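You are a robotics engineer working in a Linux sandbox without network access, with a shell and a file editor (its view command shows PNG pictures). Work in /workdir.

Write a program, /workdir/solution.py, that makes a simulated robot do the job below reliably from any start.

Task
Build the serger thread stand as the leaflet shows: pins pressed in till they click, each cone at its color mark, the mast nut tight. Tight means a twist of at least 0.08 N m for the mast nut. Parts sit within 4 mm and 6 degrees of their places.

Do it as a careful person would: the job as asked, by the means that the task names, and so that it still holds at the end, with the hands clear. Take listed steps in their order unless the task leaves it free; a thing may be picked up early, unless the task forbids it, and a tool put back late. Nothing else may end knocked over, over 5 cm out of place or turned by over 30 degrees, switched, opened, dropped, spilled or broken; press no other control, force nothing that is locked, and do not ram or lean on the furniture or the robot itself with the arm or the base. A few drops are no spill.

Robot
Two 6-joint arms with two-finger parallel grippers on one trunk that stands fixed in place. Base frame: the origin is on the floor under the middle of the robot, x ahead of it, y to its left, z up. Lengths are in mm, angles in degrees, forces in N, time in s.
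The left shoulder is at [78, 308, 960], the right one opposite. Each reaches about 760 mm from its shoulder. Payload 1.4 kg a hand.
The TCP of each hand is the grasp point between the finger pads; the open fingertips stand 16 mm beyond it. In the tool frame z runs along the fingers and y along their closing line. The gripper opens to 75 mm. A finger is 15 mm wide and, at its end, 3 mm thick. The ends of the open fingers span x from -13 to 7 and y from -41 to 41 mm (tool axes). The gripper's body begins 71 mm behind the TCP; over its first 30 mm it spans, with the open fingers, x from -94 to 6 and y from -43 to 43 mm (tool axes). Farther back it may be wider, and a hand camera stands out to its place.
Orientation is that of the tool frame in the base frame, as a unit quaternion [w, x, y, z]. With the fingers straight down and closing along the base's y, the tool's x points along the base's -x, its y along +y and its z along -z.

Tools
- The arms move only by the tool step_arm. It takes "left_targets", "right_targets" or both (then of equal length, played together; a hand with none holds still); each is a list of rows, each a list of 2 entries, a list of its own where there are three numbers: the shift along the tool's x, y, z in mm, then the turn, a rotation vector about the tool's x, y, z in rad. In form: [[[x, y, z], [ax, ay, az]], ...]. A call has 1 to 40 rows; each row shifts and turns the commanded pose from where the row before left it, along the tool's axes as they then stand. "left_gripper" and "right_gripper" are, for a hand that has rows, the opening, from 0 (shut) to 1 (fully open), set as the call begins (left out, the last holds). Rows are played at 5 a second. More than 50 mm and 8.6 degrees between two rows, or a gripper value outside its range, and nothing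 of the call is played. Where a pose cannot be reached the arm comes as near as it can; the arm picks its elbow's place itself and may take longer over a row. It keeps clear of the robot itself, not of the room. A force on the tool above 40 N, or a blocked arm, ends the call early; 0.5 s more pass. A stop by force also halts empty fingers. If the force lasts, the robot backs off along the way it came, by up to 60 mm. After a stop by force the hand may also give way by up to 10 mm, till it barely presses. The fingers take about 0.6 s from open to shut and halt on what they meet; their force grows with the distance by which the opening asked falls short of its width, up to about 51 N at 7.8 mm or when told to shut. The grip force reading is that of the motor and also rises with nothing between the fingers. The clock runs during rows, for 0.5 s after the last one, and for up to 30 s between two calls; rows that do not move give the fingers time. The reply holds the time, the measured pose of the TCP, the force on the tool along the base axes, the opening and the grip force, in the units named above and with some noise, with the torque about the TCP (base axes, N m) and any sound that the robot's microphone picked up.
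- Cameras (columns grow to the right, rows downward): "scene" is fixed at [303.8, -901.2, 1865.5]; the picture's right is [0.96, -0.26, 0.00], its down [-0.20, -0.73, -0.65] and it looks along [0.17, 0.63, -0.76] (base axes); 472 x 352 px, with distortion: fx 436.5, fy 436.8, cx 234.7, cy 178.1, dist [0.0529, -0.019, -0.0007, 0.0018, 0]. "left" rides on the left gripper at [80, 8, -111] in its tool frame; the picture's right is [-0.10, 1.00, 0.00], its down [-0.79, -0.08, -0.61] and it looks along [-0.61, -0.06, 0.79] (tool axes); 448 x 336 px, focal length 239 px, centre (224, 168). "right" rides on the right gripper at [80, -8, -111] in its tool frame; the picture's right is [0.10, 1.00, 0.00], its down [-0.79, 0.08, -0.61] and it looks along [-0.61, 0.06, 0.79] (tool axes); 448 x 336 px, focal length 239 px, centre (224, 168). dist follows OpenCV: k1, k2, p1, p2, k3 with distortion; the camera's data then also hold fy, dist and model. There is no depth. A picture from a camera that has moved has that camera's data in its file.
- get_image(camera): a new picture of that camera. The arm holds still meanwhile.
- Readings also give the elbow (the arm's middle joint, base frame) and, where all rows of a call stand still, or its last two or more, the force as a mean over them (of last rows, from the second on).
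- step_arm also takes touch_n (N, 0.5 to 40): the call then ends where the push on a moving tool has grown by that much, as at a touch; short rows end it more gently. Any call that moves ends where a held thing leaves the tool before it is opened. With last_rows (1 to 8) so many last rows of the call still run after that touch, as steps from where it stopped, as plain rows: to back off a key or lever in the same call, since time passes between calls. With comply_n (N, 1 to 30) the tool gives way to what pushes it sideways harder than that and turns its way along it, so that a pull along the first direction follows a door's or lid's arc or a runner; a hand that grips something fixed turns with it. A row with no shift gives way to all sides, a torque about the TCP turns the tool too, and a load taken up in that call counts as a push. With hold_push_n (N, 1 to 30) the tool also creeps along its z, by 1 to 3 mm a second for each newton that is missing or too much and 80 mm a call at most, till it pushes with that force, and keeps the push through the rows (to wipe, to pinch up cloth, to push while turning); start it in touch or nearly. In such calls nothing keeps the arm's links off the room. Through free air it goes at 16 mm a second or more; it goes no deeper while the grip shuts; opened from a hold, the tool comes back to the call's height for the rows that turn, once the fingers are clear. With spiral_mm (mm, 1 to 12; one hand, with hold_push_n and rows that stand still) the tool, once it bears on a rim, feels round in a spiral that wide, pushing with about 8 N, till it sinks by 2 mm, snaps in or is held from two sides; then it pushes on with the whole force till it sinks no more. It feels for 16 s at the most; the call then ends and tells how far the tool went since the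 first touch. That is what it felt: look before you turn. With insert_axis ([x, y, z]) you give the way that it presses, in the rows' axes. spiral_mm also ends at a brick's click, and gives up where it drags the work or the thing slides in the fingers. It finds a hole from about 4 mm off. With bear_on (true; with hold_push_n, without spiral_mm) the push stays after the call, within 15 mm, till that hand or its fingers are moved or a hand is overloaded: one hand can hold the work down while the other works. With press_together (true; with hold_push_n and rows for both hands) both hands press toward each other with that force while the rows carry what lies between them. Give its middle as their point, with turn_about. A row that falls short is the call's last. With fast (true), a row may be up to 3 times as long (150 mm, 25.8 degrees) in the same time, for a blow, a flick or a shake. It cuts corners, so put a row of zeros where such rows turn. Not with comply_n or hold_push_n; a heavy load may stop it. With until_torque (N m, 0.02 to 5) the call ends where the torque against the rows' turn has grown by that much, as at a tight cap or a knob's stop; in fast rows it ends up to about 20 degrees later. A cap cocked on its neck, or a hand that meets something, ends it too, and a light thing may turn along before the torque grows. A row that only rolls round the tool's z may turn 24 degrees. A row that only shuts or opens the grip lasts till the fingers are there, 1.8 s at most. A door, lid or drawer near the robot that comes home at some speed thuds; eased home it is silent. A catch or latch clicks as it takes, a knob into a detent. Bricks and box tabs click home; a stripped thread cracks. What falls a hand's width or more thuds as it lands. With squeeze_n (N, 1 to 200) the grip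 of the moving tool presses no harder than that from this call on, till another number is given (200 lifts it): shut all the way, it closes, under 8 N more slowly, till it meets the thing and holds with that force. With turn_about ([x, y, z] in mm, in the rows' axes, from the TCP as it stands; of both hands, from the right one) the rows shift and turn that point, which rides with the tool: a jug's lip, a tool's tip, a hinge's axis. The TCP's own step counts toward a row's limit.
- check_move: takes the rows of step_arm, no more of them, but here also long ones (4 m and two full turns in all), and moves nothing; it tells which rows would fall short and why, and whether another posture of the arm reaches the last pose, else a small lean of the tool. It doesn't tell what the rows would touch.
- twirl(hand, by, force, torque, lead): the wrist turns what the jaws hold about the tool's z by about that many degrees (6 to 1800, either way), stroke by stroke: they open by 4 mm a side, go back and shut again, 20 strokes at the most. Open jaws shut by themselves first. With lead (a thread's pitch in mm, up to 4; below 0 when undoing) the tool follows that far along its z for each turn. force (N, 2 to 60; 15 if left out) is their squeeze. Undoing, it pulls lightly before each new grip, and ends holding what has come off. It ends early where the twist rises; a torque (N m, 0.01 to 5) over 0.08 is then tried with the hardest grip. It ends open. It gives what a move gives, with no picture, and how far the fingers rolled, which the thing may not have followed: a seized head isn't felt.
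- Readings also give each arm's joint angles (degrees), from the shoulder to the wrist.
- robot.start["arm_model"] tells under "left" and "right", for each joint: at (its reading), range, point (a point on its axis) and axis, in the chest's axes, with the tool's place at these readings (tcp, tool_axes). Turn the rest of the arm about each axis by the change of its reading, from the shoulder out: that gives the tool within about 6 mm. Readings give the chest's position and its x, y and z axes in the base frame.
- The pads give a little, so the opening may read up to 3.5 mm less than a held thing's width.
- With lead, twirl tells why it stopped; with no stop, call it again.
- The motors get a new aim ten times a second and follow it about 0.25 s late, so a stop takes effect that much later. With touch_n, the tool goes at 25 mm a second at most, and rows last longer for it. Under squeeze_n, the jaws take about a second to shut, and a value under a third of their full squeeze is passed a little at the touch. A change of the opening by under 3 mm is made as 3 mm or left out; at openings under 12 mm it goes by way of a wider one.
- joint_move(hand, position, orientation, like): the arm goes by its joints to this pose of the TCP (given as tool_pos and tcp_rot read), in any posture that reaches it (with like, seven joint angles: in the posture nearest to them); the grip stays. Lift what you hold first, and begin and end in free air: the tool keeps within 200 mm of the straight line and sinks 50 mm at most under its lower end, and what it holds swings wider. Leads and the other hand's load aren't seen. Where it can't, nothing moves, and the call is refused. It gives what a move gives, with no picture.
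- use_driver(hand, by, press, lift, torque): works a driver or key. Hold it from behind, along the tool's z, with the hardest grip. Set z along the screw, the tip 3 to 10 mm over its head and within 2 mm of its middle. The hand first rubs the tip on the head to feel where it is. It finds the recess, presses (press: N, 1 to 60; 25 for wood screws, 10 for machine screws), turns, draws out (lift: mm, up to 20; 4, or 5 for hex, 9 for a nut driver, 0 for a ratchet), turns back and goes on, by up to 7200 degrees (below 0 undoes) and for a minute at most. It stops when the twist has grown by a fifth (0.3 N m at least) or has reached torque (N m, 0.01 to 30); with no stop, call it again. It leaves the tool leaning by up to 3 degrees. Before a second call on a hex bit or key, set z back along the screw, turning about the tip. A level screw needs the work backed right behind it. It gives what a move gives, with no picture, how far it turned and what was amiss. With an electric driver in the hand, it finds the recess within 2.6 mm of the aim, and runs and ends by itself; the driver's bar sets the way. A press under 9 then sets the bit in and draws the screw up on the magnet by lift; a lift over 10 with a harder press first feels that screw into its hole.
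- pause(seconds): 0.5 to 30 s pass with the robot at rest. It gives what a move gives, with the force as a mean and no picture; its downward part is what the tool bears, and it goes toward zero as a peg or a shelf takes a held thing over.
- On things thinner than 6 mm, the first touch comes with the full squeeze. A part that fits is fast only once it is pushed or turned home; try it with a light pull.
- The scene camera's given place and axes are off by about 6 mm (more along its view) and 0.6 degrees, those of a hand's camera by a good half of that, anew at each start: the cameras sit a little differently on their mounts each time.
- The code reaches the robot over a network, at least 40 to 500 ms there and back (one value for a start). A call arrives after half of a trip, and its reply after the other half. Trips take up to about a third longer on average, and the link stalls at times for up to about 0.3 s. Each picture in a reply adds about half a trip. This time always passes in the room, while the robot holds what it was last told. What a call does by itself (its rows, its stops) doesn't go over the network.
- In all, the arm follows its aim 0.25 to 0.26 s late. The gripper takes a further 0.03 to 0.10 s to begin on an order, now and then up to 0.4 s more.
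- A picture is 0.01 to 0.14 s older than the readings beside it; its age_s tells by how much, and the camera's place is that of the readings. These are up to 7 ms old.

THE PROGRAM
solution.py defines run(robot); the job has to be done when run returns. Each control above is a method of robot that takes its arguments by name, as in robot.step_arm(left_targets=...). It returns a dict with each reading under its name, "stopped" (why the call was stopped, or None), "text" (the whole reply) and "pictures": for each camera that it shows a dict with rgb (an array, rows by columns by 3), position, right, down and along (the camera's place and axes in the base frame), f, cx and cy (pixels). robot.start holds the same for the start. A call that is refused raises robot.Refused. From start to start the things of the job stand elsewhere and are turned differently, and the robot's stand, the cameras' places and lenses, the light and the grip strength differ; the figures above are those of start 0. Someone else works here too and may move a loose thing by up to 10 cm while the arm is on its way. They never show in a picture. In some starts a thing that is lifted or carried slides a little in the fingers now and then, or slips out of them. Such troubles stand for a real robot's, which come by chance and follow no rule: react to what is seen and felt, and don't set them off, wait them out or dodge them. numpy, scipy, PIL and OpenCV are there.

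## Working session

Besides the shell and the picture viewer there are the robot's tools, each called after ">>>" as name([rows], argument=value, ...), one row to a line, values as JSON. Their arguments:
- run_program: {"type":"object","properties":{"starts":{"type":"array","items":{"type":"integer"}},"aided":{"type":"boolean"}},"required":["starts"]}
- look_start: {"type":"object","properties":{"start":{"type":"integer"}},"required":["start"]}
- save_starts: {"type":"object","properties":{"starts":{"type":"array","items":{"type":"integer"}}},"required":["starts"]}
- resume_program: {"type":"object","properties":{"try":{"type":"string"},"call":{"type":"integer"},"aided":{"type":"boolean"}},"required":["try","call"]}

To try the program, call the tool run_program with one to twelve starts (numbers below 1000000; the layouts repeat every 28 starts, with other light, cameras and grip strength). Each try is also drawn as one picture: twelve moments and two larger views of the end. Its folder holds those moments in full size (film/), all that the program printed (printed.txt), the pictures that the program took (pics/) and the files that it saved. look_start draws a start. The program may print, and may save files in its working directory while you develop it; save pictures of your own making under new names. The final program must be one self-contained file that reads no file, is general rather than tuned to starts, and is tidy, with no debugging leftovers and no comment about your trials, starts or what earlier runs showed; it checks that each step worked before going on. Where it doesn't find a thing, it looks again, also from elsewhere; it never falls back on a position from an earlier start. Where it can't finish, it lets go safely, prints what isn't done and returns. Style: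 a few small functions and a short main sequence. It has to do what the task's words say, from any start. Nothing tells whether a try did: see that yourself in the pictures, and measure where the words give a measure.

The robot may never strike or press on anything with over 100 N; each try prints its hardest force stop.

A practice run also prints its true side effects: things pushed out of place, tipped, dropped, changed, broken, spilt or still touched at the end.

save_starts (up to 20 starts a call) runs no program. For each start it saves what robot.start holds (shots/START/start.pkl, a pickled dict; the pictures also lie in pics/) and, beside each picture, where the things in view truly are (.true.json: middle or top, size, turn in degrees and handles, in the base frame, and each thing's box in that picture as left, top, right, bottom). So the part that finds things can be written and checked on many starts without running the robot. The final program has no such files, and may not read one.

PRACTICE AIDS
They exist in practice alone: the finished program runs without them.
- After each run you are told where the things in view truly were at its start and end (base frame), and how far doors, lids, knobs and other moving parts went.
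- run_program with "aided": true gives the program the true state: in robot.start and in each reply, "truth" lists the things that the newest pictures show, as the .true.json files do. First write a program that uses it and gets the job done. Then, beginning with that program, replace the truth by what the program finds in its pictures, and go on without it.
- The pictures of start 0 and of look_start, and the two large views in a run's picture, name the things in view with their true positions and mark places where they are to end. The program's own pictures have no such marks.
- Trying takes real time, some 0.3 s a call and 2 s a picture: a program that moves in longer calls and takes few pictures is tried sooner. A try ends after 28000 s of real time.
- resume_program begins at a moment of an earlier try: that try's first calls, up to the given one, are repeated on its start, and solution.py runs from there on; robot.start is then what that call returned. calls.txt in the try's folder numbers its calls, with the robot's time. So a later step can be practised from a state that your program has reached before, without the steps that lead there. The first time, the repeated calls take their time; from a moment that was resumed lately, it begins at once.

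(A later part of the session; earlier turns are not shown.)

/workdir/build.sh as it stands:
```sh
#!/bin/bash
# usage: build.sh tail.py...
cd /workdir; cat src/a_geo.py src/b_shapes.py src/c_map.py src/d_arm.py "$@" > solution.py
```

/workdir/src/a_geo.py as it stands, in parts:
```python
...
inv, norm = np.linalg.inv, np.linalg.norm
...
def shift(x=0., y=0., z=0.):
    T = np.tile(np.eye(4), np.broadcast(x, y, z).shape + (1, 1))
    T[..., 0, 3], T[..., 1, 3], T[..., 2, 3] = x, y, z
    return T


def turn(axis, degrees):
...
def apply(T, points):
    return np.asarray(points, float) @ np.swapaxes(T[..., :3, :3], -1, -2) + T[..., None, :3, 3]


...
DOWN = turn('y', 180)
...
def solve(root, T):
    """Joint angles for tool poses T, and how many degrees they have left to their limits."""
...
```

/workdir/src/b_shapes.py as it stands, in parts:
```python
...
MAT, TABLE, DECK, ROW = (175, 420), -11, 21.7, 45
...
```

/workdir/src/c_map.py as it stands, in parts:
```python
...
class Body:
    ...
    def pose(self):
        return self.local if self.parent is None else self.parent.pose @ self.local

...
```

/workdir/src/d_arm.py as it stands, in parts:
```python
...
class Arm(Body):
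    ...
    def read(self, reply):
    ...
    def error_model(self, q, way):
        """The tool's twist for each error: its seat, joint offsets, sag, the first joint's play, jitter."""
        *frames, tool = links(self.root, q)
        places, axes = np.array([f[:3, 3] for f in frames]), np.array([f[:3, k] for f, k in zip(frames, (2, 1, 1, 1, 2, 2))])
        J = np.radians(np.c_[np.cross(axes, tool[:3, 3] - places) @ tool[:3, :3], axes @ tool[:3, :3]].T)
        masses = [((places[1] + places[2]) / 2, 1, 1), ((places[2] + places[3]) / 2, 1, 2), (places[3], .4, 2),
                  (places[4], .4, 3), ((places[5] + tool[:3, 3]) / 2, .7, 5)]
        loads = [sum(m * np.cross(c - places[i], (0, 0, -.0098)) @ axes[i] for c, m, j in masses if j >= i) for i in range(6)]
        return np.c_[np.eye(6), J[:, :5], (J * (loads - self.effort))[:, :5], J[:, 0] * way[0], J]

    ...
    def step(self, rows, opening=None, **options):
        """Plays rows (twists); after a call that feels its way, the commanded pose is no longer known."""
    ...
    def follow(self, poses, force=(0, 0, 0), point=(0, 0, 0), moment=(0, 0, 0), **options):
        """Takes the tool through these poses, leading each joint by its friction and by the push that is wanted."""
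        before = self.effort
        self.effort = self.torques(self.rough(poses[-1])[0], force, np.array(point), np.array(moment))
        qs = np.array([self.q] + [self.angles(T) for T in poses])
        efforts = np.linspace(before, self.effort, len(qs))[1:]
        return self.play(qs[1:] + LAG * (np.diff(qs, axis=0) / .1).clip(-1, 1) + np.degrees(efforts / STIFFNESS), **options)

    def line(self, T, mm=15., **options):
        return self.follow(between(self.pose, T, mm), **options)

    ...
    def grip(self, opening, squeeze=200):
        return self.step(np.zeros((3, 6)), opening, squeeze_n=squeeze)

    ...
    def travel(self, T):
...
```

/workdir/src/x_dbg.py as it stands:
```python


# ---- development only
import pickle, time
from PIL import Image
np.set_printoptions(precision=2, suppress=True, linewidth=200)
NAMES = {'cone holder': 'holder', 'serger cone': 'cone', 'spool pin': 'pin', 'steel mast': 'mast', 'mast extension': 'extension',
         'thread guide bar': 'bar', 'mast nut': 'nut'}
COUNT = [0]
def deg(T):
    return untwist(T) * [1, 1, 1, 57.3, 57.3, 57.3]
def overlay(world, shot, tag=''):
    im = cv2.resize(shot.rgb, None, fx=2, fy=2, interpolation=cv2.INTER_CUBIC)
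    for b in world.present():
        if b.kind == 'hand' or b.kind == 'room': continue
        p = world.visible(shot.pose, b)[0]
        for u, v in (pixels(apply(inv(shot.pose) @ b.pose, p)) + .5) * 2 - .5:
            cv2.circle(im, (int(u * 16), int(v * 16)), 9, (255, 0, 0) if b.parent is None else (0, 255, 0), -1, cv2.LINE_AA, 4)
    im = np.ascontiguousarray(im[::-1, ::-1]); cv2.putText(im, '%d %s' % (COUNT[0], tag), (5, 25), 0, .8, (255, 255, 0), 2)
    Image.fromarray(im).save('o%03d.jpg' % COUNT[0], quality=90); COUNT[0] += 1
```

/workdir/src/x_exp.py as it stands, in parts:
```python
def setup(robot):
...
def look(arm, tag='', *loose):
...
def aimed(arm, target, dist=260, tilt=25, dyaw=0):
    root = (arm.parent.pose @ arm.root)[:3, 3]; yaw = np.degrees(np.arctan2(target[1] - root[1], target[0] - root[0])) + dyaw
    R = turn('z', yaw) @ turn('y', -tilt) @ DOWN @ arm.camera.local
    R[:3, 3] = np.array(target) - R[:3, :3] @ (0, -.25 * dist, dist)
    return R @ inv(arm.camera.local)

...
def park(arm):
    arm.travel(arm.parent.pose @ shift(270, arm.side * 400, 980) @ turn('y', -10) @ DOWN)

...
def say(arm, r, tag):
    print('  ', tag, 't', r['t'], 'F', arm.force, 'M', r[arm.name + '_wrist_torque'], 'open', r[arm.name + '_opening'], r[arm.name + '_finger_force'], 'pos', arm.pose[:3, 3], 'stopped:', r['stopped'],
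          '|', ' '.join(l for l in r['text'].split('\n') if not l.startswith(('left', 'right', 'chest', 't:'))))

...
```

```bash
cd /workdir && for s in 25 17; do grep -v "look\|grip t\|lift t\|open t" runs/010_start$s/printed.txt | sed 's/M \[.*pos/ /; s/stops so far.*//' | cut -c1-200; done | head -230
```

```text
mount left [  88.9     7.71 -112.26  -28.45  -31.38   91.74] 0.7682409661386164
mount right [  77.51   -8.41 -105.24  -30.53  -27.61   80.91] 0.743921447994993
plan pin 0.9780371778380734 right [72. 45.]
   grasp miss [-3.76 -0.29  1.07  0.29 -0.52  0.12]
   in hand [ 3.48  0.15  0.3  -0.17  0.58  0.15]
   hover miss [ 0.07 -0.03  0.06 -0.16 -0.26  0.08]
   peck [0.24 0.58] [0. 0.] -> [ 1.74  0.47 -3.33] F [-0.8  0.4  3.4]
      seen [ 2.06  1.12 -2.71]
   peck [ 0.23 -0.91] [0. 0.] -> [ 1.74  0.76 -3.15] F [-0.2  0.   3.2]
   peck [0.63 0.31] [0. 0.] -> [ 0.91  0.78 -3.16] F [-1.2 -0.4  2.7]
   peck [-0.38  0.41] [0. 0.] -> [ 0.81  0.7  -3.02] F [-1.9 -0.2  2.4]
   peck [0.26 0.21] [0. 0.] -> [ 0.4   0.13 -3.32] F [-0.9  0.   3.2]
      seen [ 0.48  0.33 -3.11]
   peck [0.02 0.38] [0. 0.] -> [-0.01 -0.01 -3.04] F [-1.7  0.   2.7]
   peck [-0.52 -0.11] [0. 0.] -> [-0.08 -0.66 -2.98] F [0.2 0.7 3.2]
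   peck [-0.34  0.42] [0. 0.] -> [-1.07 -0.13 -2.9 ] F [-0.8 -1.6  2.6]
   peck [ 0.03 -0.2 ] [0. 0.] -> [-1.18 -0.71 -3.11] F [-1.5 -0.1  3.1]
      seen [-1.21 -0.1  -3.03]
   peck [-0.55 -0.18] [0. 0.] -> [-1.39 -0.75 -2.59] F [-0.8 -0.4  3.6]
   peck [ 0.01 -0.19] [0. 0.] -> [-1.78 -1.21 -3.01] F [-1.4 -0.2  3.1]
   peck [0.91 0.7 ] [0. 0.] -> [-1.8  -0.66 -3.13] F [-0.8  0.2  3.2]
   peck [-0. -0.] [0. 0.] -> [-2.42 -0.35 -3.53] F [-4.3 -1.9  3.8]
      seen [-2.21 -0.37 -3.26]
   press 2 [-1.13 -0.31 -2.62] t 101.4 F [-3.9 -0.7  1.7]   [  44.99 -138.42   93.78] stopped: None | 
   press 3 [-0.87  0.2  -2.28] t 103.1 F [-1.8 -1.2  2. ]   [  45.3  -137.94   94.12] stopped: None | 
   press 5 [-0.17  0.92 -1.46] t 104.7 F [-0.6  0.2  3.9]   [  46.01 -137.44   94.94] stopped: None | 
   press 10 [-0.28  1.84 -2.3 ] t 106.5 F [0.5 0.8 9.3]   [  46.03 -136.65   94.09] stopped: None | 
   press 15 [-0.17  3.22 -1.45] t 108.2 F [-1.7 -1.1 14.4]   [  45.9  -135.58   94.94] stopped: None | 
   press 20 [-1.05  4.46 -1.49] t 109.9 F [ 0.6  1.2 18.8]   [  45.29 -134.93   94.89] stopped: None | 
   press 25 [-1.48  5.96 -3.66] t 111.6 F [ 2.   0.1 24.3]   [  45.15 -133.73   92.71] stopped: None | 
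   press 30 [15.82  9.76 13.22] t 113.8 F [-5.2 -2.5  7.5]  e is now the measured one
   press 0 [-14.12  -3.62  -8.85] t 116.9 F [-0.8 -0.3 -4.8]   [  37.3  -140.62   87.27] stopped: None | 
   now [-13.47  -4.34   3.    -2.09   3.43 -44.67]
   final [0.57 0.18 0.54 1.17 0.69 0.05]
plan pin 0.986192141648784 right [72. 45.]
   grasp miss [-4.31  1.15 -1.81  0.03 -0.47 -0.22]
   in hand [ 3.58 -0.13  1.93  0.51  0.24  0.  ]
   hover miss [-0.93 -0.98 -1.22 -0.25  0.01  0.32]
   peck [-0.26 -0.63] [0. 0.] -> [ 0.7  -0.89 -2.83] F [-1.9 -0.7  3.9]
      seen [ 0.44 -0.04 -2.69]
   peck [0.32 0.33] [0. 0.] -> [ 0.55  0.35 -3.31] F [-1.9 -1.9  6.7]
   peck [ 3.18 -1.67] [0. 0.] -> [ 1.19 -0.75 -3.99] F [-2.5 -1.6  6. ]
   peck [-0.57  3.06] [0. 0.] -> [-0.05  1.03 -3.84] F [-1.7 -0.9  5.4]
   peck [0.97 0.99] [0. 0.] -> [ 0.63  0.53 -3.56] F [-1.5 -2.2  5.6]
      seen [ 0.84  0.17 -3.77]
   peck [-0.77 -2.47] [0. 0.] -> [ 1.07 -0.84 -2.65] F [-2.2 -2.1  3.7]
   peck [0.25 0.16] [0. 0.] -> [ 0.84  0.19 -2.75] F [-1.4 -1.   5.3]
   peck [-1.84 -1.02] [0. 0.] -> [ 0.87 -0.29 -2.03] F [-0.8 -0.4  3.7]
   peck [-0.11 -1.42] [0. 0.] -> [ 1.54 -0.73 -2.84] F [-2.3 -1.5  5. ]
      seen [ 0.66  0.44 -2.95]
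   peck [-0.15  0.14] [0. 0.] -> [ 0.83  0.36 -2.87] F [-2.3 -0.7  6.1]
   peck [ 0.05 -0.76] [0. 0.] -> [ 0.83  0.22 -2.88] F [-2.7  0.   4.1]
   peck [0.89 1.34] [0. 0.] -> [ 1.36  1.01 -2.9 ] F [-1.  -1.3  4. ]
   peck [ 0. -0.] [0. 0.] -> [ 2.17  0.1  -2.82] F [-1.7  0.3  3.9]
      seen [ 1.84  0.54 -2.97]
   press 2 [ 2.59  0.77 -2.92] t 203.3 F [-1.6 -0.2  3.8]   [ 49.28 -54.81  94.95] stopped: None | 
   press 3 [ 2.63  1.35 -2.84] t 204.9 F [-0.8 -0.5  2.5]   [ 49.65 -54.16  95.02] stopped: None | 
   press 5 [ 3.34  2.1  -3.57] t 206.6 F [ 0.8 -0.1  5.1]   [ 50.22 -53.54  94.3 ] stopped: None | 
   press 10 [ 4.59  4.42 -3.32] t 208.2 F [0.7 1.1 9.6]   [ 51.34 -51.55  94.55] stopped: None | 
   press 15 [ 4.7   4.94 -5.59] t 209.9 F [ 2.4  3.1 10.9]   [ 51.62 -51.69  92.27] stopped: None | heard: snap 
   press 20 [ 3.12  6.4  -6.44] t 211.7 F [-0.6 -0.8 19.1]   [ 50.33 -50.25  91.42] stopped: None | 
   press 25 [ 2.24  9.03 -8.52] t 213.5 F [ 2.8  1.1 22.7]   [ 49.72 -48.01  89.32] stopped: None | 
   press 30 [16.94 12.24  8.56] t 215.7 F [-1.9 -2.8  6.2]  e is now the measured one
   press 0 [ -6.82  -2.42 -11.35] t 218.8 F [ 2.3 -0.2 -3.3]   [ 42.99 -55.8   86.34] stopped: None | 
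   now [ -5.71  -3.46   0.6   -1.43   1.59 -29.75]
   final [-0.11 -0.14 -0.57  0.4  -0.16 -0.01]
plan pin 0.939466516502143 right [72. 55.]
   grasp miss [-5.13  0.38 -1.55 -0.48 -0.69 -0.06]
   in hand [ 3.89 -0.16 -0.57  0.26  0.16  0.17]
   hover miss [ 0.24 -0.34  1.07  0.31 -0.15 -0.09]
   peck [ 0.51 -0.35] [0. 0.] -> [ 0.21 -0.36 -2.03] F [-1.8 -1.2  2.5]
      seen [-0.21 -0.15 -1.86]
   peck [ 0.62 -0.75] [0. 0.] -> [-0.69 -1.01 -2.15] F [-1.9 -1.7  5.4]
   peck [ 0.64 -0.01] [0. 0.] -> [ 0.66  0.26 -0.54] F [-2.3 -1.   5.6]
   peck [-0.87 -0.22] [-0.01 -0.11] -> [-0.78 -1.16 -2.16] F [-0.5 -1.3  3.9]
   peck [0.04 0.19] [-0.01 -0.11] -> [-0.42 -1.24 -2.51] F [-2.  -1.7  5.3]
      seen [-0.44 -0.64 -1.94]
   peck [-0.69 -0.78] [-0.01 -0.11] -> [-0.62 -0.35 -2.17] F [-1.2 -0.6  3.4]
   peck [ 0.14 -0.33] [-0.01 -0.11] -> [-0.41 -0.55 -2.  ] F [-1.  -0.6  2.9]
   peck [0.16 0.53] [-0.01 -0.11] -> [-0.61 -0.76 -2.02] F [-0.6 -0.4  4.1]
   peck [-1.15  0.18] [-0.01 -0.11] -> [-0.83 -0.24 -2.23] F [-0.2 -0.5  2.9]
      seen [-0.66 -0.33 -2.09]
   peck [ 0.86 -0.21] [-0.01 -0.11] -> [-0.01 -0.74 -2.01] F [-1.1 -1.2  6. ]
   peck [-0.57  0.53] [-0.01 -0.11] -> [-0.9  -0.72 -2.29] F [-4.6 -3.3  4.6]
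   peck [0.18 0.63] [-0.01 -0.11] -> [-0.87 -2.12 -2.45] F [-0.7 -1.3  4.2]
   peck [-0. -0.] [-0.01 -0.11] -> [-1.12 -1.73 -2.69] F [-5.6 -3.8  4.4]
      seen [-0.98 -1.14 -1.93]
   press 2 [-0.18 -0.25 -1.09] t 305.1 F [-1.3 -0.4  4.9]   [47.48 58.32 95.35] stopped: None | 
   press 3 [ 0.3   0.04 -0.87] t 306.9 F [-3.3 -1.7  4.4]   [47.81 58.43 95.58] stopped: None | 
   press 5 [ 0.51  0.87 -0.36] t 308.6 F [-1.  -1.4  6.3]   [47.97 59.13 96.09] stopped: None | 
   press 10 [ 0.69  2.88 -1.14] t 310.3 F [-0.2  0.2  9.5]   [48.46 60.91 95.31] stopped: None | 
   press 15 [ 0.59  4.21 -1.1 ] t 312.0 F [ 2.1  2.5 13.8]   [48.15 61.67 95.37] stopped: None | 
   press 20 [-1.02  5.91 -1.89] t 313.8 F [ 1.5  0.6 20. ]   [47.09 63.09 94.57] stopped: None | 
   press 25 [ 8.81 10.44  7.58] t 316.1 F [-4.3 -4.6  4.8]  e is now the measured one
   press 30 [ 7.51  9.28 10.93] t 319.1 F [-5.4 -6.6  8.6]  e is now the measured one
   press 0 [-11.86  -8.76 -10.91] t 322.2 F [-0.1 -1.8 -5.8]   [40.24 53.75 84.99] stopped: None | 
   now [-10.67 -10.27   0.56  -3.07   2.67 -15.05]
   final [ 0.24  0.01  0.09 -0.14 -0.55  0.03]
plan pin 0.9207352653937053 left [72. 30.]
   grasp miss [ 1.55  0.62  0.39 -0.04  0.5  -0.13]
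   in hand [-0.31  0.3   0.04  0.12 -0.86 -0.01]
   hover miss [-1.34 -1.1  -3.72 -0.07  0.52 -0.24]
   peck [-0.17 -0.67] [0. 0.] -> [ 0.97  0.28 -2.9 ] F [ 2.1 -0.4  5. ]
      seen [ 0.52 -0.03 -2.65]
   peck [1.16 0.29] [0. 0.] -> [ 0.94  0.55 -2.2 ] F [ 0.2 -1.2  4.1]
   peck [-2.45 -1.79] [0. 0.] -> [ 0.59 -0.35 -2.58] F [ 1.8 -0.9  4. ]
   peck [1.33 1.02] [0. 0.] -> [2.08 0.12 0.47] F [ 0.2 -0.9  7.4]
   peck [-0.96 -0.  ] [-0.3   0.36] -> [-0.97  0.99  0.48] F [ 5.3 -2.2  7.5]
      seen [-1.44  0.99  0.35]
   peck [0.67 0.7 ] [-0.3  -0.04] -> [ 0.59  0.23 -2.45] F [ 3.8 -0.8  6. ]
   peck [1.31 0.38] [-0.3  -0.04] -> [ 0.73  0.2  -2.  ] F [-0.8 -0.3  3.7]
   peck [-0.14 -0.39] [-0.3  -0.04] -> [ 0.47  0.   -2.19] F [ 3.  -1.4  5.1]
   peck [ 1.58 -3.38] [-0.3  -0.04] -> [ 1.13 -1.46  0.54] F [ 2.9 -1.2  6.8]
      seen [ 0.89 -0.9   0.44]
   peck [-0.21  0.05] [-0.11 -0.8 ] -> [ 0.8  -0.16 -2.29] F [ 2.9 -1.1  4.6]
   peck [-2.14  0.5 ] [-0.11 -0.8 ] -> [ 0.84  0.39 -2.77] F [ 3.2 -2.   5.2]
   peck [-0.98  1.29] [-0.11 -0.8 ] -> [ 0.73  0.19 -2.46] F [ 0.3 -0.7  3.8]
   peck [-0.  0.] [-0.11 -0.8 ] -> [ 0.81  0.11 -2.26] F [ 0.8 -1.   3.3]
      seen [ 0.62 -0.1  -2.4 ]
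   press 2 [ 1.   -2.04 -4.65] t 411.6 F [ 1.1 -0.6  1.8]   [ 47.13 134.08  88.15] stopped: None | 
   press 3 [ 1.53 -1.68 -5.52] t 413.3 F [ 0.4 -0.6  5.4]   [ 47.38 134.38  87.29] stopped: None | 
   press 5 [ 1.83 -1.97 -5.76] t 415.0 F [-1.1  0.3  9.1]   [ 47.54 134.15  87.05] stopped: None | 
   press 10 [ 2.9  -2.75 -5.82] t 416.6 F [-4.6  1.5 11.7]   [ 48.55 133.46  86.99] stopped: None | 
   press 15 [ 2.93 -1.79 -8.7 ] t 418.3 F [-2.6  1.5 15.1]   [ 48.73 134.29  84.1 ] stopped: None | heard: snap 
   press 20 [ 2.67 -1.93 -8.91] t 420.1 F [-1.4  0.1 21.5]   [ 48.06 134.25  83.9 ] stopped: None | 
   press 25 [  1.33  -0.42 -12.61] t 421.9 F [-0.9 -0.5 24. ]   [ 47.58 135.37  80.18] stopped: None | 
   press 30 [  2.34  -1.09 -11.75] t 423.6 F [-1.7  0.  28.8]   [ 48.23 134.83  81.04] stopped: None | 
   press 0 [  1.04  -1.34 -11.08] t 425.4 F [-1.9  1.4  0.4]   [ 46.45 134.99  81.73] stopped: None | 
   now [  0.64  -0.07   0.81   0.8   -0.68 -45.06]
   final [-0.33  0.37  0.92  1.14  0.41  0.01]
mount left [  79.02    6.19 -106.44  -28.31  -31.33   91.73] 0.7486851743279718
mount right [  79.25  -10.62 -114.73  -30.75  -27.64   81.16] 0.7700725709096982
plan pin 0.9784363539664432 right [72. 45.]
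   grasp miss [-0.53 -0.19 -0.16  0.18 -0.06  0.07]
   in hand [-0.38 -0.63 -3.32 -0.45 -0.43  0.5 ]
   hover miss [ 1.28  0.28  0.03  0.19 -0.2  -0.1 ]
   peck [0.24 0.58] [0. 0.] -> [5.69 1.8  1.41] F [-1.6 -0.3  5. ]
      seen [6.25 2.49 2.49]
   peck [ 0.23 -0.91] [-2.18 -0.49] -> [-1.53 -0.66 -0.76] F [-2.3  0.3  5.2]
   peck [0.63 0.31] [-1.47 -0.59] -> [-0.91 -0.44  0.84] F [-2.9 -1.1  8.5]
   peck [-0.38  0.41] [-0.86 -0.29] -> [-1.61 -0.56 -1.14] F [-2.3 -0.2  6.4]
   peck [0.26 0.21] [-0.36  0.1 ] -> [5.61 2.05 2.03] F [-2.6  0.   4.2]
      seen [5.95 2.44 2.61]
   peck [0.02 0.38] [-2.5  -0.64] -> [-1.8  -0.34 -0.71] F [-2.3 -1.3  7.3]
   peck [-0.52 -0.11] [-1.78 -0.35] -> [-1.69 -0.36 -0.34] F [-1.3  0.6  4.6]
   peck [-0.34  0.42] [-1.3  -0.25] -> [-1.54 -0.48 -0.67] F [-3.3 -1.7  3.6]
   peck [ 0.03 -0.2 ] [-0.82  0.11] -> [-1.18 -0.26 -1.1 ] F [-2.  -0.2  7.5]
      seen [-1.07 -0.39 -0.72]
   peck [-0.55 -0.18] [-0.34  0.13] -> [-0.85 -0.67 -0.43] F [-1.7 -0.4  4.3]
   peck [ 0.01 -0.19] [-0.22  0.32] -> [-1.49 -0.17 -0.42] F [-2.6 -0.7  6.3]
   peck [0.91 0.7 ] [0.38 0.31] -> [4.93 1.98 2.18] F [-1.1 -0.8  4.1]
   peck [-0. -0.] [-1.23 -0.2 ] -> [-1.32 -0.2  -0.5 ] F [-1.3 -1.2  4.3]
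      seen [-0.92 -0.36 -0.06]
   peck [-0. -0.] [-0.7  -0.12] -> [-0.84 -0.32 -0.17] F [-1.8 -0.6  3.9]
   peck [0. 0.] [-0.36  0.01] -> [-0.92 -0.54 -0.23] F [-2.2 -0.6  5.3]
   peck [ 0. -0.] [0.   0.23] -> [-1.01 -0.46 -0.08] F [-1.3 -0.7  3.7]
   press 2 [-0.15 -0.13  1.01] t 102.2 F [-1.4  0.1  0.5]   [  47.41 -137.16   92.23] stopped: None | 
   press 3 [0.35 0.06 1.39] t 103.8 F [1.2 0.4 3. ]   [  47.79 -137.02   92.61] stopped: None | 
   press 5 [1.02 0.34 2.04] t 105.4 F [0.3 0.4 4. ]   [  48.2  -136.84   93.27] stopped: None | 
   press 10 [2.02 1.58 2.6 ] t 107.1 F [1.  0.8 7.6]   [  49.08 -135.97   93.84] stopped: None | 
   press 15 [3.23 2.61 1.73] t 108.7 F [ 2.9  0.3 10.4]   [  50.22 -135.18   92.97] stopped: None | 
   press 20 [2.71 3.1  0.58] t 110.3 F [ 3.5  2.  15. ]   [  49.69 -134.93   91.82] stopped: None | 
   press 25 [4.8  4.26 0.82] t 112.0 F [ 3.5  1.8 19.4]   [  51.49 -134.04   92.07] stopped: None | 
   press 30 [16.09  7.83 13.13] t 114.1 F [-7.2 -2.1 15. ]  e is now the measured one
   press 0 [-5.39 -1.39 -5.14] t 117.2 F [-1.9  0.7 -5. ]   [  44.44 -137.94   85.94] stopped: None | 
   now [ -5.5   -1.62   6.35  -1.38   2.09 -45.28]
   final [ 0.08  0.21  0.75 -0.07 -0.03 -0.04]
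plan pin 0.9835384751767655 right [72. 45.]
   grasp miss [ 0.41  0.03  0.73  0.07 -0.18  0.09]
   in hand [-1.36 -0.31 -1.32 -0.37 -0.23  0.51]
   hover miss [-0.36 -0.59  0.03 -0.26  0.04  0.23]
   peck [-0.57  3.06] [0. 0.] -> [-0.17  2.06  0.61] F [-4.5 -3.2  9.2]
      seen [-0.01  2.18  1.14]
   peck [0.97 0.99] [-0.16  0.4 ] -> [ 0.31  1.46 -0.24] F [-5.3 -3.   9.3]
   peck [-0.77 -2.47] [0.11 0.22] -> [ 0.12  0.75 -1.34] F [-3.5 -1.7  6. ]
   peck [0.25 0.16] [-0.25 -1.07] -> [-1.33 -1.08  1.4 ] F [-5.3 -2.8  9.9]
   peck [-1.84 -1.02] [ 0.38 -0.57] -> [ 0.6   0.93 -1.17] F [-1.2 -0.5  2.7]
      seen [ 0.5   0.7  -1.54]
   peck [-0.11 -1.42] [-0.59 -1.36] -> [-0.78 -1.34  1.5 ] F [-7.7 -2.4  8.4]
   peck [-0.15  0.14] [-0.32 -1.39] -> [ 1.66  0.34 -0.03] F [-0.6  0.5  2.5]
   peck [ 0.05 -0.76] [-1.04 -1.47] -> [-0.54 -1.93  1.8 ] F [-2.2 -1.1  6.6]
   peck [0.89 1.34] [-0.81 -1.  ] -> [ 2.21  0.91 -1.36] F [-3.2 -1.6  4.2]
      seen [ 1.92  1.37 -1.46]
   peck [ 0.48 -1.23] [-1.33 -0.83] -> [-1.45 -1.22  1.43] F [-4.6 -2.6  7.9]
   peck [ 1.1  -0.75] [-0.56 -0.83] -> [-2.6  -2.34  1.3 ] F [-5.3 -1.7  8.6]
   peck [ 1.32 -1.61] [ 0.92 -0.2 ] -> [-1.25 -3.07  0.7 ] F [-7.5 -3.7 10.4]
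   peck [ 0. -0.] [1.95 0.39] -> [ 0.54 -3.19  1.4 ] F [-5.  -3.4  8.4]
      seen [ 0.75 -3.29  1.73]
   peck [-0. -0.] [1.73 1.67] -> [ 0.38 -2.34  1.3 ] F [-5.3 -2.4  9.9]
   peck [0. 0.] [1.58 2.61] -> [ 0.9  -2.29  1.39] F [-5.1 -3.1  8.6]
   peck [-0. -0.] [1.22 3.52] -> [ 1.48 -0.91  1.5 ] F [-4.1 -2.6  8.3]
   press 2 [3.45 1.1  0.05] t 204.8 F [ 0.1 -0.3  3.3]   [ 49.78 -53.94  91.61] stopped: None | 
   press 3 [3.92 2.23 0.22] t 206.4 F [-1.5  0.5  1.7]   [ 50.01 -53.2   91.78] stopped: None | 
   press 5 [ 5.41  3.6  -0.35] t 208.1 F [4.1 4.5 2.8]   [ 51.26 -52.11  91.22] stopped: None | 
   press 10 [ 5.97  4.46 -1.94] t 209.7 F [3.4 1.7 6.9]   [ 52.04 -51.27  89.63] stopped: None | 
   press 15 [ 7.58  6.16 -1.95] t 211.3 F [ 1.8  1.3 12.9]   [ 53.18 -50.1   89.62] stopped: None | 
   press 20 [ 7.57  6.86 -2.84] t 212.9 F [ 2.7  1.  16.9]   [ 53.13 -49.69  88.73] stopped: None | 
   press 25 [ 8.33  7.64 -5.  ] t 214.5 F [ 5.1  4.  18.5]   [ 53.94 -48.99  86.57] stopped: None | heard: snap 
   press 30 [20.16 13.81  8.37] t 216.6 F [-6.3 -4.4 11.7]  e is now the measured one
   press 0 [ -2.6   -1.94 -10.17] t 219.6 F [ 0.5 -0.9 -4.6]   [ 46.07 -55.74  81.27] stopped: None | 
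   now [ -2.61  -1.56   1.51  -0.8    1.12 -30.44]
   final [-0.34 -0.28  0.78 -0.16  0.09 -0.  ]
plan pin 0.9571853665860529 right [72. 50.]
   grasp miss [-2.21  1.98 -0.41 -0.3  -0.36 -0.1 ]
   in hand [ 2.89 -0.6  -2.21  0.69 -0.59 -0.02]
   hover miss [-0.01  0.63  1.64  0.45 -0.05 -0.11]
   peck [ 0.14 -0.33] [0. 0.] -> [-1.44 -1.62 -1.87] F [-1.6 -1.2  3.2]
      seen [-0.58 -1.28 -0.75]
   peck [0.16 0.53] [0.63 0.52] -> [ 0.41 -0.67  0.28] F [-1.1 -1.3  5.4]
   peck [-1.15  0.18] [0.53 0.99] -> [ 0.14 -1.34 -1.62] F [-1.8 -1.7  5.1]
   peck [ 0.86 -0.21] [0.01 1.6 ] -> [ 0.86 -1.   -0.04] F [-1.2 -2.2  6.1]
   peck [-0.57  0.53] [0.01 1.92] -> [ 1.37 -0.09 -0.13] F [-1.1 -0.6  7.9]
      seen [1.01 0.54 0.89]
   peck [0.18 0.63] [-0.76  2.17] -> [ 0.12 -0.43 -0.98] F [-3.7 -2.6  4.2]
   peck [-0.24 -1.04] [-0.74  2.59] -> [ 0.13 -0.45 -1.27] F [-1.7 -1.3  3.9]
   peck [-0.08 -0.31] [-0.89  2.35] -> [ 0.12 -0.78 -0.95] F [-0.7 -1.3  3.3]
   peck [0.54 0.14] [-0.97  2.54] -> [ 0.01 -0.49 -1.38] F [-0.3 -1.7  5.4]
      seen [-0.1  -0.5  -1.04]
   peck [-1.14 -0.84] [-0.76  2.79] -> [ 0.2  -0.71 -1.4 ] F [-0.8 -1.1  4.7]
   peck [0.62 0.48] [-1.29  2.74] -> [1.1  0.36 0.86] F [-0.8 -1.4  6.3]
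   peck [-0.45 -0.  ] [-1.48  2.79] -> [ 0.34 -1.19 -1.63] F [-2.5 -1.8  2.8]
   peck [0. 0.] [-1.8   3.26] -> [ 1.38 -0.48  0.02] F [-1.2 -1.3  5.6]
      seen [0.82 0.25 0.75]
   peck [0. 0.] [-2.35  3.45] -> [-0.27 -0.07 -1.08] F [-1.2 -0.3  4.1]
   peck [-0. -0.] [-2.24  3.48] -> [-0.05 -0.34 -1.71] F [-1.4 -1.   5.5]
   peck [ 0. -0.] [-2.22  3.62] -> [0.06 0.14 0.27] F [-0.4 -2.2  6.3]
   press 2 [1.02 0.41 0.52] t 308.1 F [-0.2  1.1  2.8]   [49.34 60.   94.79] stopped: None | 
   press 3 [1.37 0.98 0.04] t 309.7 F [-0.8 -0.8  4.2]   [49.73 60.52 94.3 ] stopped: None | 
   press 5 [2.03 2.28 0.1 ] t 311.3 F [-0.6 -0.3  5.8]   [50.27 61.5  94.39] stopped: None | 
   press 10 [ 3.28  4.22 -0.46] t 312.9 F [-0.9 -1.   8.7]   [51.37 63.13 93.84] stopped: None | 
```

```bash
cd /workdir && grep -h "measured one" runs/010_start25/printed.txt | cut -c1-700 | head -3; grep -h "press 0 " runs/010_start25/printed.txt | cut -c1-400; sed -n 45,62p runs/010_start25/calls.txt | cut -c1-300
```

```text
   press 30 [15.82  9.76 13.22] t 113.8 F [-5.2 -2.5  7.5] M [-0.1, 0.27, 0.03] open 10.4 51.8 pos [  57.24 -131.76  109.45] stopped: stopped in row 4 (right hand): the arm was blocked; the commanded pose is now the measured one | stops so far: 1 stopped in row 4 (right hand): the arm was blocked; the commanded pose is now the measured one
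   press 30 [16.94 12.24  8.56] t 215.7 F [-1.9 -2.8  6.2] M [-0.16, 0.22, 0.04] open 10.8 51.9 pos [ 59.94 -46.6  106.36] stopped: stopped in row 4 (right hand): the arm was blocked; the commanded pose is now the measured one | stops so far: 2 stopped in row 4 (right hand): the arm was blocked; the commanded pose is now the measured one
   press 25 [ 8.81 10.44  7.58] t 316.1 F [-4.3 -4.6  4.8] M [-0.19, 0.12, 0.04] open 10.6 52.3 pos [ 53.51  65.85 104.1 ] stopped: stopped in row 4 (right hand): the arm was blocked; the commanded pose is now the measured one | heard: snap stops so far: 3 stopped in row 4 (right hand): the arm was blocked; the commanded pose is now the measured one
   press 0 [-14.12  -3.62  -8.85] t 116.9 F [-0.8 -0.3 -4.8] M [0.09, -0.06, -0.06] open 10.4 51.9 pos [  37.3  -140.62   87.27] stopped: None | stops so far: 1
   press 0 [ -6.82  -2.42 -11.35] t 218.8 F [ 2.3 -0.2 -3.3] M [0.11, -0.22, 0.04] open 10.8 52.1 pos [ 42.99 -55.8   86.34] stopped: None | stops so far: 2
   press 0 [-11.86  -8.76 -10.91] t 322.2 F [-0.1 -1.8 -5.8] M [0.13, -0.2, -0.02] open 10.6 51.7 pos [40.24 53.75 84.99] stopped: None | stops so far: 4
   press 0 [  1.04  -1.34 -11.08] t 425.4 F [-1.9  1.4  0.4] M [-0.09, -0.09, 0.04] open 10.6 52.0 pos [ 46.45 134.99  81.73] stopped: None | stops so far: 4
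45 76.7 s step_arm
46 77.1 s get_image
47 80.1 s step_arm
48 82.6 s step_arm
49 85.2 s step_arm
50 87.6 s step_arm
51 88.0 s get_image
52 91.0 s step_arm
53 93.6 s step_arm
54 96.2 s step_arm
55 98.7 s step_arm
56 99.1 s get_image
57 101.4 s step_arm
58 103.1 s step_arm
59 104.7 s step_arm
60 106.5 s step_arm
61 108.2 s step_arm
62 109.9 s step_arm
```

```bash
cd /workdir && python - <<'E'
s=open('src/d_arm.py').read()
s=s.replace("(J * (loads - self.effort))[:, :5]","(J * loads)[:, :5]")
open('src/d_arm.py','w').write(s)
s=open('src/x_exp.py').read()
s=s.replace("'chest', 't:'))","'chest', 't:', 'stops so', 'stopped in'))")
open('src/x_exp.py','w').write(s)
E
cat > src/x_run.py <<'E'

def run(robot):
    w = setup(robot); log = []
    for arm in w.arms[1:]:
        arm.grip(0)
        arm.travel(aimed(arm, (30, arm.side * 120, 0), 300, 30)); look(arm, 'survey')
        for tilt, yaw, y, fr, mode in ((45, 25, -100, 0, 0), (45, 25, -100, .2, 0), (25, 25, -100, 0, 0), (55, 45, 100, 0, 0), (50, 70, -100, 0, 0), (50, 45, 100, 0, 1), (50, 45, 100, 0, 2)):
            T = shift(45, y, DECK + 11) @ turn('z', yaw) @ turn('y', -tilt) @ DOWN
            arm.effort *= 0
            arm.travel(shift(z=30) @ T); look(arm, 'over'); arm.line(T); P = apply(T, [(0, 0, 14)])[0]
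            print('CASE', tilt, yaw, y, fr, mode, arm.q)
            for f in [3, 8, 14] + list(range(18, 37, 2)):
                r = arm.follow([T] * (3 if mode != 2 else 1), force=np.array([fr * np.cos(np.radians(yaw)), fr * np.sin(np.radians(yaw)), -1]) * f, point=P)
                if arm.aim is None: say(arm, r, str(f)); break
                v = deg(inv(arm.reading) @ arm.aim)
                print('   ', f, arm.force, 'dq', solve(arm.root, arm.aim)[0] - arm.q, 'dp %.0f da %.1f' % (norm(v[:3]), norm(v[3:])), 'pos', arm.pose[:3, 3], r['t'])
                if mode == 1 and f == 18:
                    for _ in range(2): say(arm, arm.step(np.zeros((20, 6)), hold_push_n=30), 'hold')
                    break
            arm.line(shift(z=30) @ T)
        park(arm)
E
./build.sh src/x_dbg.py src/x_exp.py src/x_run.py
```

```text
(no output)
```

>>> run_program(starts=[25], aided=true)

```text
start 25: the program crashed; ended at 157 s after 93 calls; force stops 0; side effects: stand base is still touched; picture: runs/011_start25/film.png
truly, at the start (base frame, mm): cone holder middle [424.0, -295.0, 768.0], turned -30.0 degrees; serger cone middle [552.0, 295.0, 803.0], turned 115.0 degrees; cone holder middle [260.0, -104.0, 768.0], turned -33.0 degrees; serger cone middle [455.0, 310.0, 803.0], turned 110.0 degrees; cone holder middle [520.0, -275.0, 768.0], turned -90.0 degrees; serger cone middle [497.0, 215.0, 803.0], turned 179.0 degrees; cone holder middle [520.0, -367.0, 768.0], turned -90.0 degrees; serger cone middle [425.0, 233.0, 803.0], turned -90.0 degrees; steel mast middle [350.0, -260.0, 806.0], turned -90.0 degrees; mast extension middle [350.0, -320.0, 807.0], turned -90.0 degrees; thread guide bar middle [345.0, -20.0, 757.0], turned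 -89.0 degrees; spool pin middle [345.0, 345.0, 799.0], turned -90.0 degrees; spool pin middle [345.0, 299.0, 799.0], turned -90.0 degrees; spool pin middle [345.0, 253.0, 799.0], turned -90.0 degrees; spool pin middle [345.0, 207.0, 799.0], turned -90.0 degrees; mast nut middle [369.0, -366.0, 759.0], turned 5.0 degrees
truly, at the end (base frame, mm): cone holder middle [424.0, -295.0, 768.0], turned -30.0 degrees; serger cone middle [552.0, 295.0, 803.0], turned 115.0 degrees; cone holder middle [260.0, -104.0, 768.0], turned -33.0 degrees; serger cone middle [455.0, 310.0, 803.0], turned 110.0 degrees; cone holder middle [520.0, -275.0, 768.0], turned -90.0 degrees; serger cone middle [497.0, 215.0, 803.0], turned 179.0 degrees; cone holder middle [520.0, -367.0, 768.0], turned -90.0 degrees; serger cone middle [425.0, 233.0, 803.0], turned -90.0 degrees; steel mast middle [350.0, -260.0, 806.0], turned -90.0 degrees; mast extension middle [350.0, -320.0, 807.0], turned -90.0 degrees; thread guide bar middle [345.0, -20.0, 757.0], turned -88.0 degrees; spool pin middle [345.0, 345.0, 799.0], turned -90.0 degrees; spool pin middle [345.0, 299.0, 799.0], turned -90.0 degrees; spool pin middle [345.0, 253.0, 799.0], turned -90.0 degrees; spool pin middle [345.0, 207.0, 799.0], turned -90.0 degrees; mast nut middle [369.0, -366.0, 759.0], turned 5.0 degrees
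   22 [-0.2 -0.2 20.2] dq [-0.22  6.27  3.84 12.01 -8.86 -0.14] dp 124 da 23.8 pos [ 37.07 -99.14  28.7 ] 119.2
    24 [-0.1 -0.5 21.4] dq [-0.04  6.84  4.3  12.83 -9.6  -0.23] dp 134 da 25.7 pos [ 36.64 -99.98  28.35] 120.6
    26 [ 0.8 -0.8 23.3] dq [ -0.01   7.06   4.91  13.45 -10.46   0.1 ] dp 143 da 27.5 pos [  35.46 -100.48   25.97] 122.2
    28 [ 1.5  0.4 24.6] dq [  0.02   7.55   4.89  14.6  -11.39  -0.13] dp 150 da 29.2 pos [  32.1  -100.93   23.83] 123.7
    30 [ 1.5  0.7 26.9] dq [  0.01   8.1    5.45  15.06 -12.06   0.11] dp 160 da 31.1 pos [  30.99 -101.56   23.11] 125.2
    32 [-0.9  0.  29.4] dq [  0.1    8.75   5.76  15.81 -12.82   0.09] dp 169 da 32.9 pos [  29.31 -102.3    22.6 ] 126.7
    34 [ 1.   0.9 33.5] dq [  0.11   9.29   6.16  16.87 -13.63   0.09] dp 180 da 35.0 pos [  28.99 -102.46   22.22] 128.2
    36 [ 2.2 -0.1 34.2] dq [ -0.12   9.84   6.27  18.56 -14.37  -0.35] dp 190 da 37.3 pos [  28.21 -101.72   21.51] 129.7
 look 8 over right tool moved [ 2.37  1.36  0.11 -0.12  0.32 -0.33] mat 0.71 base 0.78 0.28s
CASE 50 45 100 0 1 [ 44.95  44.17  11.87 -19.58  -0.97  -0.05]
    3 [-0.5 -1.   3.7] dq [-0.13  1.55  0.76  3.05 -0.13 -0.01] dp 33 da 5.4 pos [ 44.97 102.69  36.86] 138.9
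    8 [-0.7 -1.4  7.7] dq [-0.13  3.3   2.29  7.11 -0.12  0.09] dp 79 da 12.7 pos [ 43.74 102.42  35.07] 140.5
    14 [ 0.5  1.  13.2] dq [-0.2   5.48  3.53 12.79 -0.02  0.05] dp 130 da 21.8 pos [ 41.41 101.67  32.21] 141.9
    18 [ 0.7  0.7 17.7] dq [-0.12  6.91  4.02 16.79 -0.11  0.06] dp 161 da 27.7 pos [38.95 99.95 28.78] 143.5
   hold t 148.4 F [-7.7 -7.9 30.3] M [-0.59, 0.59, -0.36] open 0.0 39.9 pos [ 81.43 126.03  14.47] stopped: None | 
   hold t 153.3 F [-5.1 -5.5 33. ] M [-1.27, 1.42, -0.31] open 0.0 40.2 pos [ 82.81 126.64  13.35] stopped: None | 
Traceback (most recent call last):
  File "solution.py", line 759, in run
    arm.travel(shift(z=30) @ T); look(arm, 'over'); arm.line(T); P = apply(T, [(0, 0, 14)])[0]
    ~~~~~~~~~~^^^^^^^^^^^^^^^^^
  File "solution.py", line 616, in travel
    stops = [self.q] + self.route(self.angles(T))
                       ~~~~~~~~~~^^^^^^^^^^^^^^^^
  File "solution.py", line 612, in route
    raise Trouble('no free way for the %s arm' % self.name)
<run_path>.Trouble: no free way for the right arm
```

```bash
cd /workdir && grep -v look runs/011_start25/printed.txt | cut -c1-330
```

```text
mount left [  88.9     7.7  -112.27  -28.45  -31.37   91.73] 0.768982529477961
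mount right [  77.51   -8.42 -105.23  -30.53  -27.61   80.91] 0.7439238834656302
CASE 45 25 -100 0 0 [ 25.94  27.96  39.43 -25.55  -2.04   0.09]
    3 [-2.8 -2.3  5. ] dq [0.12 1.51 0.63 2.6  0.19 0.09] dp 27 da 4.7 pos [  46.93 -100.14   36.94] 14.9
    8 [-3.8 -1.5  8.3] dq [0.08 2.87 1.76 6.72 0.34 0.15] dp 63 da 11.3 pos [ 45.82 -99.78  35.47] 16.5
    14 [ 0.5  0.9 13.4] dq [ 0.13  4.52  3.04 11.46  0.17  0.28] dp 105 da 19.0 pos [ 43.34 -99.51  33.03] 17.9
    18 [ 0.7 -0.7 17.6] dq [ 0.05  5.67  3.68 14.51  0.29  0.37] dp 130 da 23.9 pos [  40.   -100.06   30.42] 19.4
    20 [ 0.3  1.  19.8] dq [ 0.03  6.1   4.21 16.2   0.3   0.36] dp 143 da 26.5 pos [ 39.8  -99.58  29.52] 20.9
    22 [ 0.8 -0.3 22. ] dq [ 0.02  6.63  4.73 17.7   0.28  0.36] dp 157 da 29.1 pos [ 39.18 -99.29  28.84] 22.4
    24 [ 1.8  0.6 20.7] dq [ 0.2   6.7   4.9  19.84  0.03  0.3 ] dp 167 da 31.4 pos [  37.22 -100.11   24.7 ] 24.0
    26 [ 1.8  1.  21.5] dq [ 0.04  7.22  5.47 21.23  0.21  0.19] dp 180 da 33.9 pos [ 36.38 -99.47  23.92] 25.5
    28 [ 4.   0.9 23.4] dq [-0.1   7.8   5.98 22.74  0.14  0.19] dp 193 da 36.5 pos [ 35.45 -98.16  23.62] 27.0
   30 t 29.3 F [ 4.   1.  -2.6] M [-0.02, 0.14, 0.03] open 0.0 40.2 pos [ 51.82 -97.96  39.08] stopped: stopped in row 3 (right hand): the arm was blocked (hand on something outside); the commanded pose is now the measured one | 
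CASE 45 25 -100 0.2 0 [ 25.61  27.74  39.79 -25.72  -1.74   0.02]
    3 [-2.8 -0.9  6.4] dq [ 0.09  1.47  0.44  1.66 -0.05  0.13] dp 22 da 3.6 pos [ 45.5  -98.77  36.6 ] 37.4
    8 [-2.9 -1.1 10.7] dq [-0.01  2.75  1.15  4.75  0.08  0.06] dp 50 da 8.7 pos [ 44.35 -98.32  35.42] 38.9
    14 [-1.2 -0.6 13.8] dq [-0.06  4.25  2.06  8.4   0.18  0.18] dp 83 da 14.7 pos [ 42.96 -97.89  33.75] 40.4
    18 [-2.  -1.2 17.7] dq [-0.08  5.29  2.72 10.52  0.13  0.25] dp 104 da 18.5 pos [ 41.38 -97.48  32.49] 41.9
    20 [-3.4 -2.4 20.4] dq [ 0.07  5.71  2.99 11.92  0.26  0.19] dp 114 da 20.6 pos [ 41.34 -97.73  31.7 ] 43.4
    22 [-4.  -1.7 23.4] dq [ 0.12  6.16  3.51 12.75  0.11  0.14] dp 125 da 22.4 pos [ 40.8  -97.4   30.91] 44.9
    24 [-4.3 -2.9 23.6] dq [-0.06  6.54  3.73 13.96  0.07  0.19] dp 134 da 24.2 pos [ 39.28 -97.23  29.15] 46.4
    26 [-4.6 -1.6 23.9] dq [-0.06  6.68  3.84 15.17  0.3   0.24] dp 140 da 25.7 pos [ 36.59 -98.45  25.03] 47.9
    28 [-3.6 -1.5 24.5] dq [ 0.1   7.17  4.29 16.03  0.    0.37] dp 150 da 27.5 pos [ 35.72 -97.93  24.35] 49.4
    30 [-1.5 -0.6 26.2] dq [-0.01  7.67  4.39 17.71  0.16  0.22] dp 161 da 29.8 pos [ 35.58 -98.04  23.96] 50.8
    32 [-3.4 -1.5 28. ] dq [ 0.07  8.12  5.03 18.37  0.14  0.26] dp 171 da 31.5 pos [ 35.29 -97.62  23.36] 52.4
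    34 [-5.1 -2.2 29.5] dq [ 0.13  8.61  5.21 19.76 -0.1   0.34] dp 181 da 33.6 pos [ 34.35 -97.23  22.58] 53.9
    36 [-3.1 -1.7 31. ] dq [ 0.01  9.16  5.45 21.1  -0.05  0.23] dp 191 da 35.7 pos [ 34.04 -96.9   22.49] 55.4
CASE 25 25 -100 0 0 [25.79 33.88 16.65 11.72 -1.79  0.12]
    3 [-1.7 -1.8  5.4] dq [-0.02  1.61  0.73  0.33  0.1  -0.01] dp 19 da 2.7 pos [ 44.53 -99.6   37.6 ] 64.1
    8 [-4.1 -1.3  9.7] dq [0.05 2.88 1.88 2.03 0.25 0.04] dp 43 da 6.8 pos [ 43.97 -99.44  36.54] 65.6
    14 [-2.8 -1.2 15.8] dq [0.01 4.56 2.9  4.34 0.21 0.25] dp 71 da 11.8 pos [ 42.13 -98.77  34.99] 67.1
    18 [-2.7 -0.8 19. ] dq [0.14 5.79 3.29 6.28 0.35 0.34] dp 90 da 15.4 pos [ 41.28 -99.19  33.88] 68.6
    20 [-1.7 -1.6 19.9] dq [0.02 6.08 4.26 6.21 0.36 0.21] dp 99 da 16.6 pos [ 40.55 -98.7   33.47] 70.2
    22 [-1.8 -1.1 22.7] dq [-0.04  6.75  4.19  7.27  0.52  0.33] dp 106 da 18.2 pos [ 38.83 -99.21  32.19] 71.6
    24 [-1.1 -1.4 23.9] dq [0.08 7.25 4.55 7.85 0.47 0.33] dp 114 da 19.7 pos [ 37.57 -99.55  31.14] 73.2
    26 [-0.2 -0.3 24.8] dq [0.02 7.56 4.84 8.82 0.38 0.37] dp 121 da 21.2 pos [ 36.56 -99.28  28.87] 74.6
    28 [-1.5 -1.1 26.8] dq [0.05 7.91 5.12 9.61 0.49 0.32] dp 128 da 22.6 pos [ 35.14 -99.76  26.62] 76.1
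    30 [ 1.4  0.2 27.1] dq [-0.02  8.43  5.58 10.28  0.61  0.29] dp 137 da 24.3 pos [ 34.88 -99.53  26.34] 77.6
    32 [ 1.4 -0.4 29.6] dq [ 0.    9.02  5.87 11.19  0.67  0.36] dp 146 da 26.1 pos [ 34.64 -99.35  25.93] 79.2
    34 [ 1.6 -0.5 31.7] dq [-0.08  9.53  6.31 11.9   0.78  0.43] dp 155 da 27.7 pos [ 34.28 -99.15  25.45] 80.7
    36 [ 3.9  1.4 33.1] dq [ 0.23  9.98  6.74 12.7   0.63  0.62] dp 164 da 29.4 pos [ 34.36 -99.44  24.67] 82.3
CASE 55 45 100 0 0 [ 45.2   44.03  16.72 -29.01  -1.38   0.17]
    3 [-0.9 -0.1  3.6] dq [-0.06  1.53  0.93  2.99 -0.07  0.04] dp 35 da 5.4 pos [ 45.74 101.86  36.74] 91.1
    8 [-1.2 -1.9  9.1] dq [-0.04  3.31  2.13  8.09 -0.36  0.05] dp 82 da 13.5 pos [ 43.87 102.07  34.75] 92.7
    14 [ 1.8  2.2 12.8] dq [-0.24  5.48  3.64 13.78 -0.13 -0.05] dp 136 da 22.9 pos [ 41.16 101.79  31.81] 94.2
    18 [-0.1  0.1 17.5] dq [-0.17  6.93  4.18 17.95 -0.16  0.01] dp 169 da 29.1 pos [38.56 99.78 28.27] 95.7
    20 [ 2.4  0.5 20.4] dq [-0.33  7.52  5.1  19.49 -0.21 -0.08] dp 188 da 32.1 pos [ 37.67 101.25  27.52] 97.3
    22 [ 0.7 -0.1 21.1] dq [-0.13  8.18  5.67 21.51 -0.24 -0.01] dp 205 da 35.4 pos [ 37.96 100.69  26.65] 98.9
   24 t 100.9 F [-3.5 -5.2  3.4] M [-0.04, -0.03, -0.06] open 0.0 39.9 pos [ 44.87 103.54  39.41] stopped: stopped in row 3 (right hand): the arm was blocked (hand on something outside); the commanded pose is now the measured one | 
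CASE 50 70 -100 0 0 [ 14.62  32.86  30.1   -9.62  37.78 -43.62]
    3 [0.  0.1 3.8] dq [ 0.1   1.1   0.55  2.27 -1.51 -0.14] dp 22 da 4.1 pos [ 46.58 -98.54  35.41] 111.6
    8 [0.1 0.4 8.1] dq [ 0.12  2.49  1.5   4.86 -3.24  0.06] dp 50 da 9.4 pos [ 45.54 -99.53  33.96] 113.1
    14 [ 0.3 -0.5 11.8] dq [-0.18  4.08  2.52  8.24 -5.72 -0.13] dp 83 da 15.9 pos [ 42.85 -98.53  32.09] 114.7
    18 [-1.3  0.  17.9] dq [-0.03  5.19  3.3  10.28 -7.03 -0.2 ] dp 105 da 19.9 pos [ 41.87 -99.6   30.95] 116.2
    20 [-0.5 -0.4 18.5] dq [-0.26  5.74  3.57 11.17 -7.79 -0.4 ] dp 114 da 21.7 pos [ 39.65 -99.32  29.74] 117.7
    22 [-0.2 -0.2 20.2] dq [-0.22  6.27  3.84 12.01 -8.86 -0.14] dp 124 da 23.8 pos [ 37.07 -99.14  28.7 ] 119.2
    24 [-0.1 -0.5 21.4] dq [-0.04  6.84  4.3  12.83 -9.6  -0.23] dp 134 da 25.7 pos [ 36.64 -99.98  28.35] 120.6
    26 [ 0.8 -0.8 23.3] dq [ -0.01   7.06   4.91  13.45 -10.46   0.1 ] dp 143 da 27.5 pos [  35.46 -100.48   25.97] 122.2
    28 [ 1.5  0.4 24.6] dq [  0.02   7.55   4.89  14.6  -11.39  -0.13] dp 150 da 29.2 pos [  32.1  -100.93   23.83] 123.7
    30 [ 1.5  0.7 26.9] dq [  0.01   8.1    5.45  15.06 -12.06   0.11] dp 160 da 31.1 pos [  30.99 -101.56   23.11] 125.2
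    32 [-0.9  0.  29.4] dq [  0.1    8.75   5.76  15.81 -12.82   0.09] dp 169 da 32.9 pos [  29.31 -102.3    22.6 ] 126.7
    34 [ 1.   0.9 33.5] dq [  0.11   9.29   6.16  16.87 -13.63   0.09] dp 180 da 35.0 pos [  28.99 -102.46   22.22] 128.2
    36 [ 2.2 -0.1 34.2] dq [ -0.12   9.84   6.27  18.56 -14.37  -0.35] dp 190 da 37.3 pos [  28.21 -101.72   21.51] 129.7
CASE 50 45 100 0 1 [ 44.95  44.17  11.87 -19.58  -0.97  -0.05]
    3 [-0.5 -1.   3.7] dq [-0.13  1.55  0.76  3.05 -0.13 -0.01] dp 33 da 5.4 pos [ 44.97 102.69  36.86] 138.9
    8 [-0.7 -1.4  7.7] dq [-0.13  3.3   2.29  7.11 -0.12  0.09] dp 79 da 12.7 pos [ 43.74 102.42  35.07] 140.5
    14 [ 0.5  1.  13.2] dq [-0.2   5.48  3.53 12.79 -0.02  0.05] dp 130 da 21.8 pos [ 41.41 101.67  32.21] 141.9
    18 [ 0.7  0.7 17.7] dq [-0.12  6.91  4.02 16.79 -0.11  0.06] dp 161 da 27.7 pos [38.95 99.95 28.78] 143.5
   hold t 148.4 F [-7.7 -7.9 30.3] M [-0.59, 0.59, -0.36] open 0.0 39.9 pos [ 81.43 126.03  14.47] stopped: None | 
   hold t 153.3 F [-5.1 -5.5 33. ] M [-1.27, 1.42, -0.31] open 0.0 40.2 pos [ 82.81 126.64  13.35] stopped: None | 
Traceback (most recent call last):
  File "solution.py", line 759, in run
  File "solution.py", line 616, in travel
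    stops = [self.q] + self.route(self.angles(T))
                       ~~~~~~~~~~^^^^^^^^^^^^^^^^
  File "solution.py", line 612, in route
    raise Trouble('no free way for the %s arm' % self.name)
<run_path>.Trouble: no free way for the right arm
```

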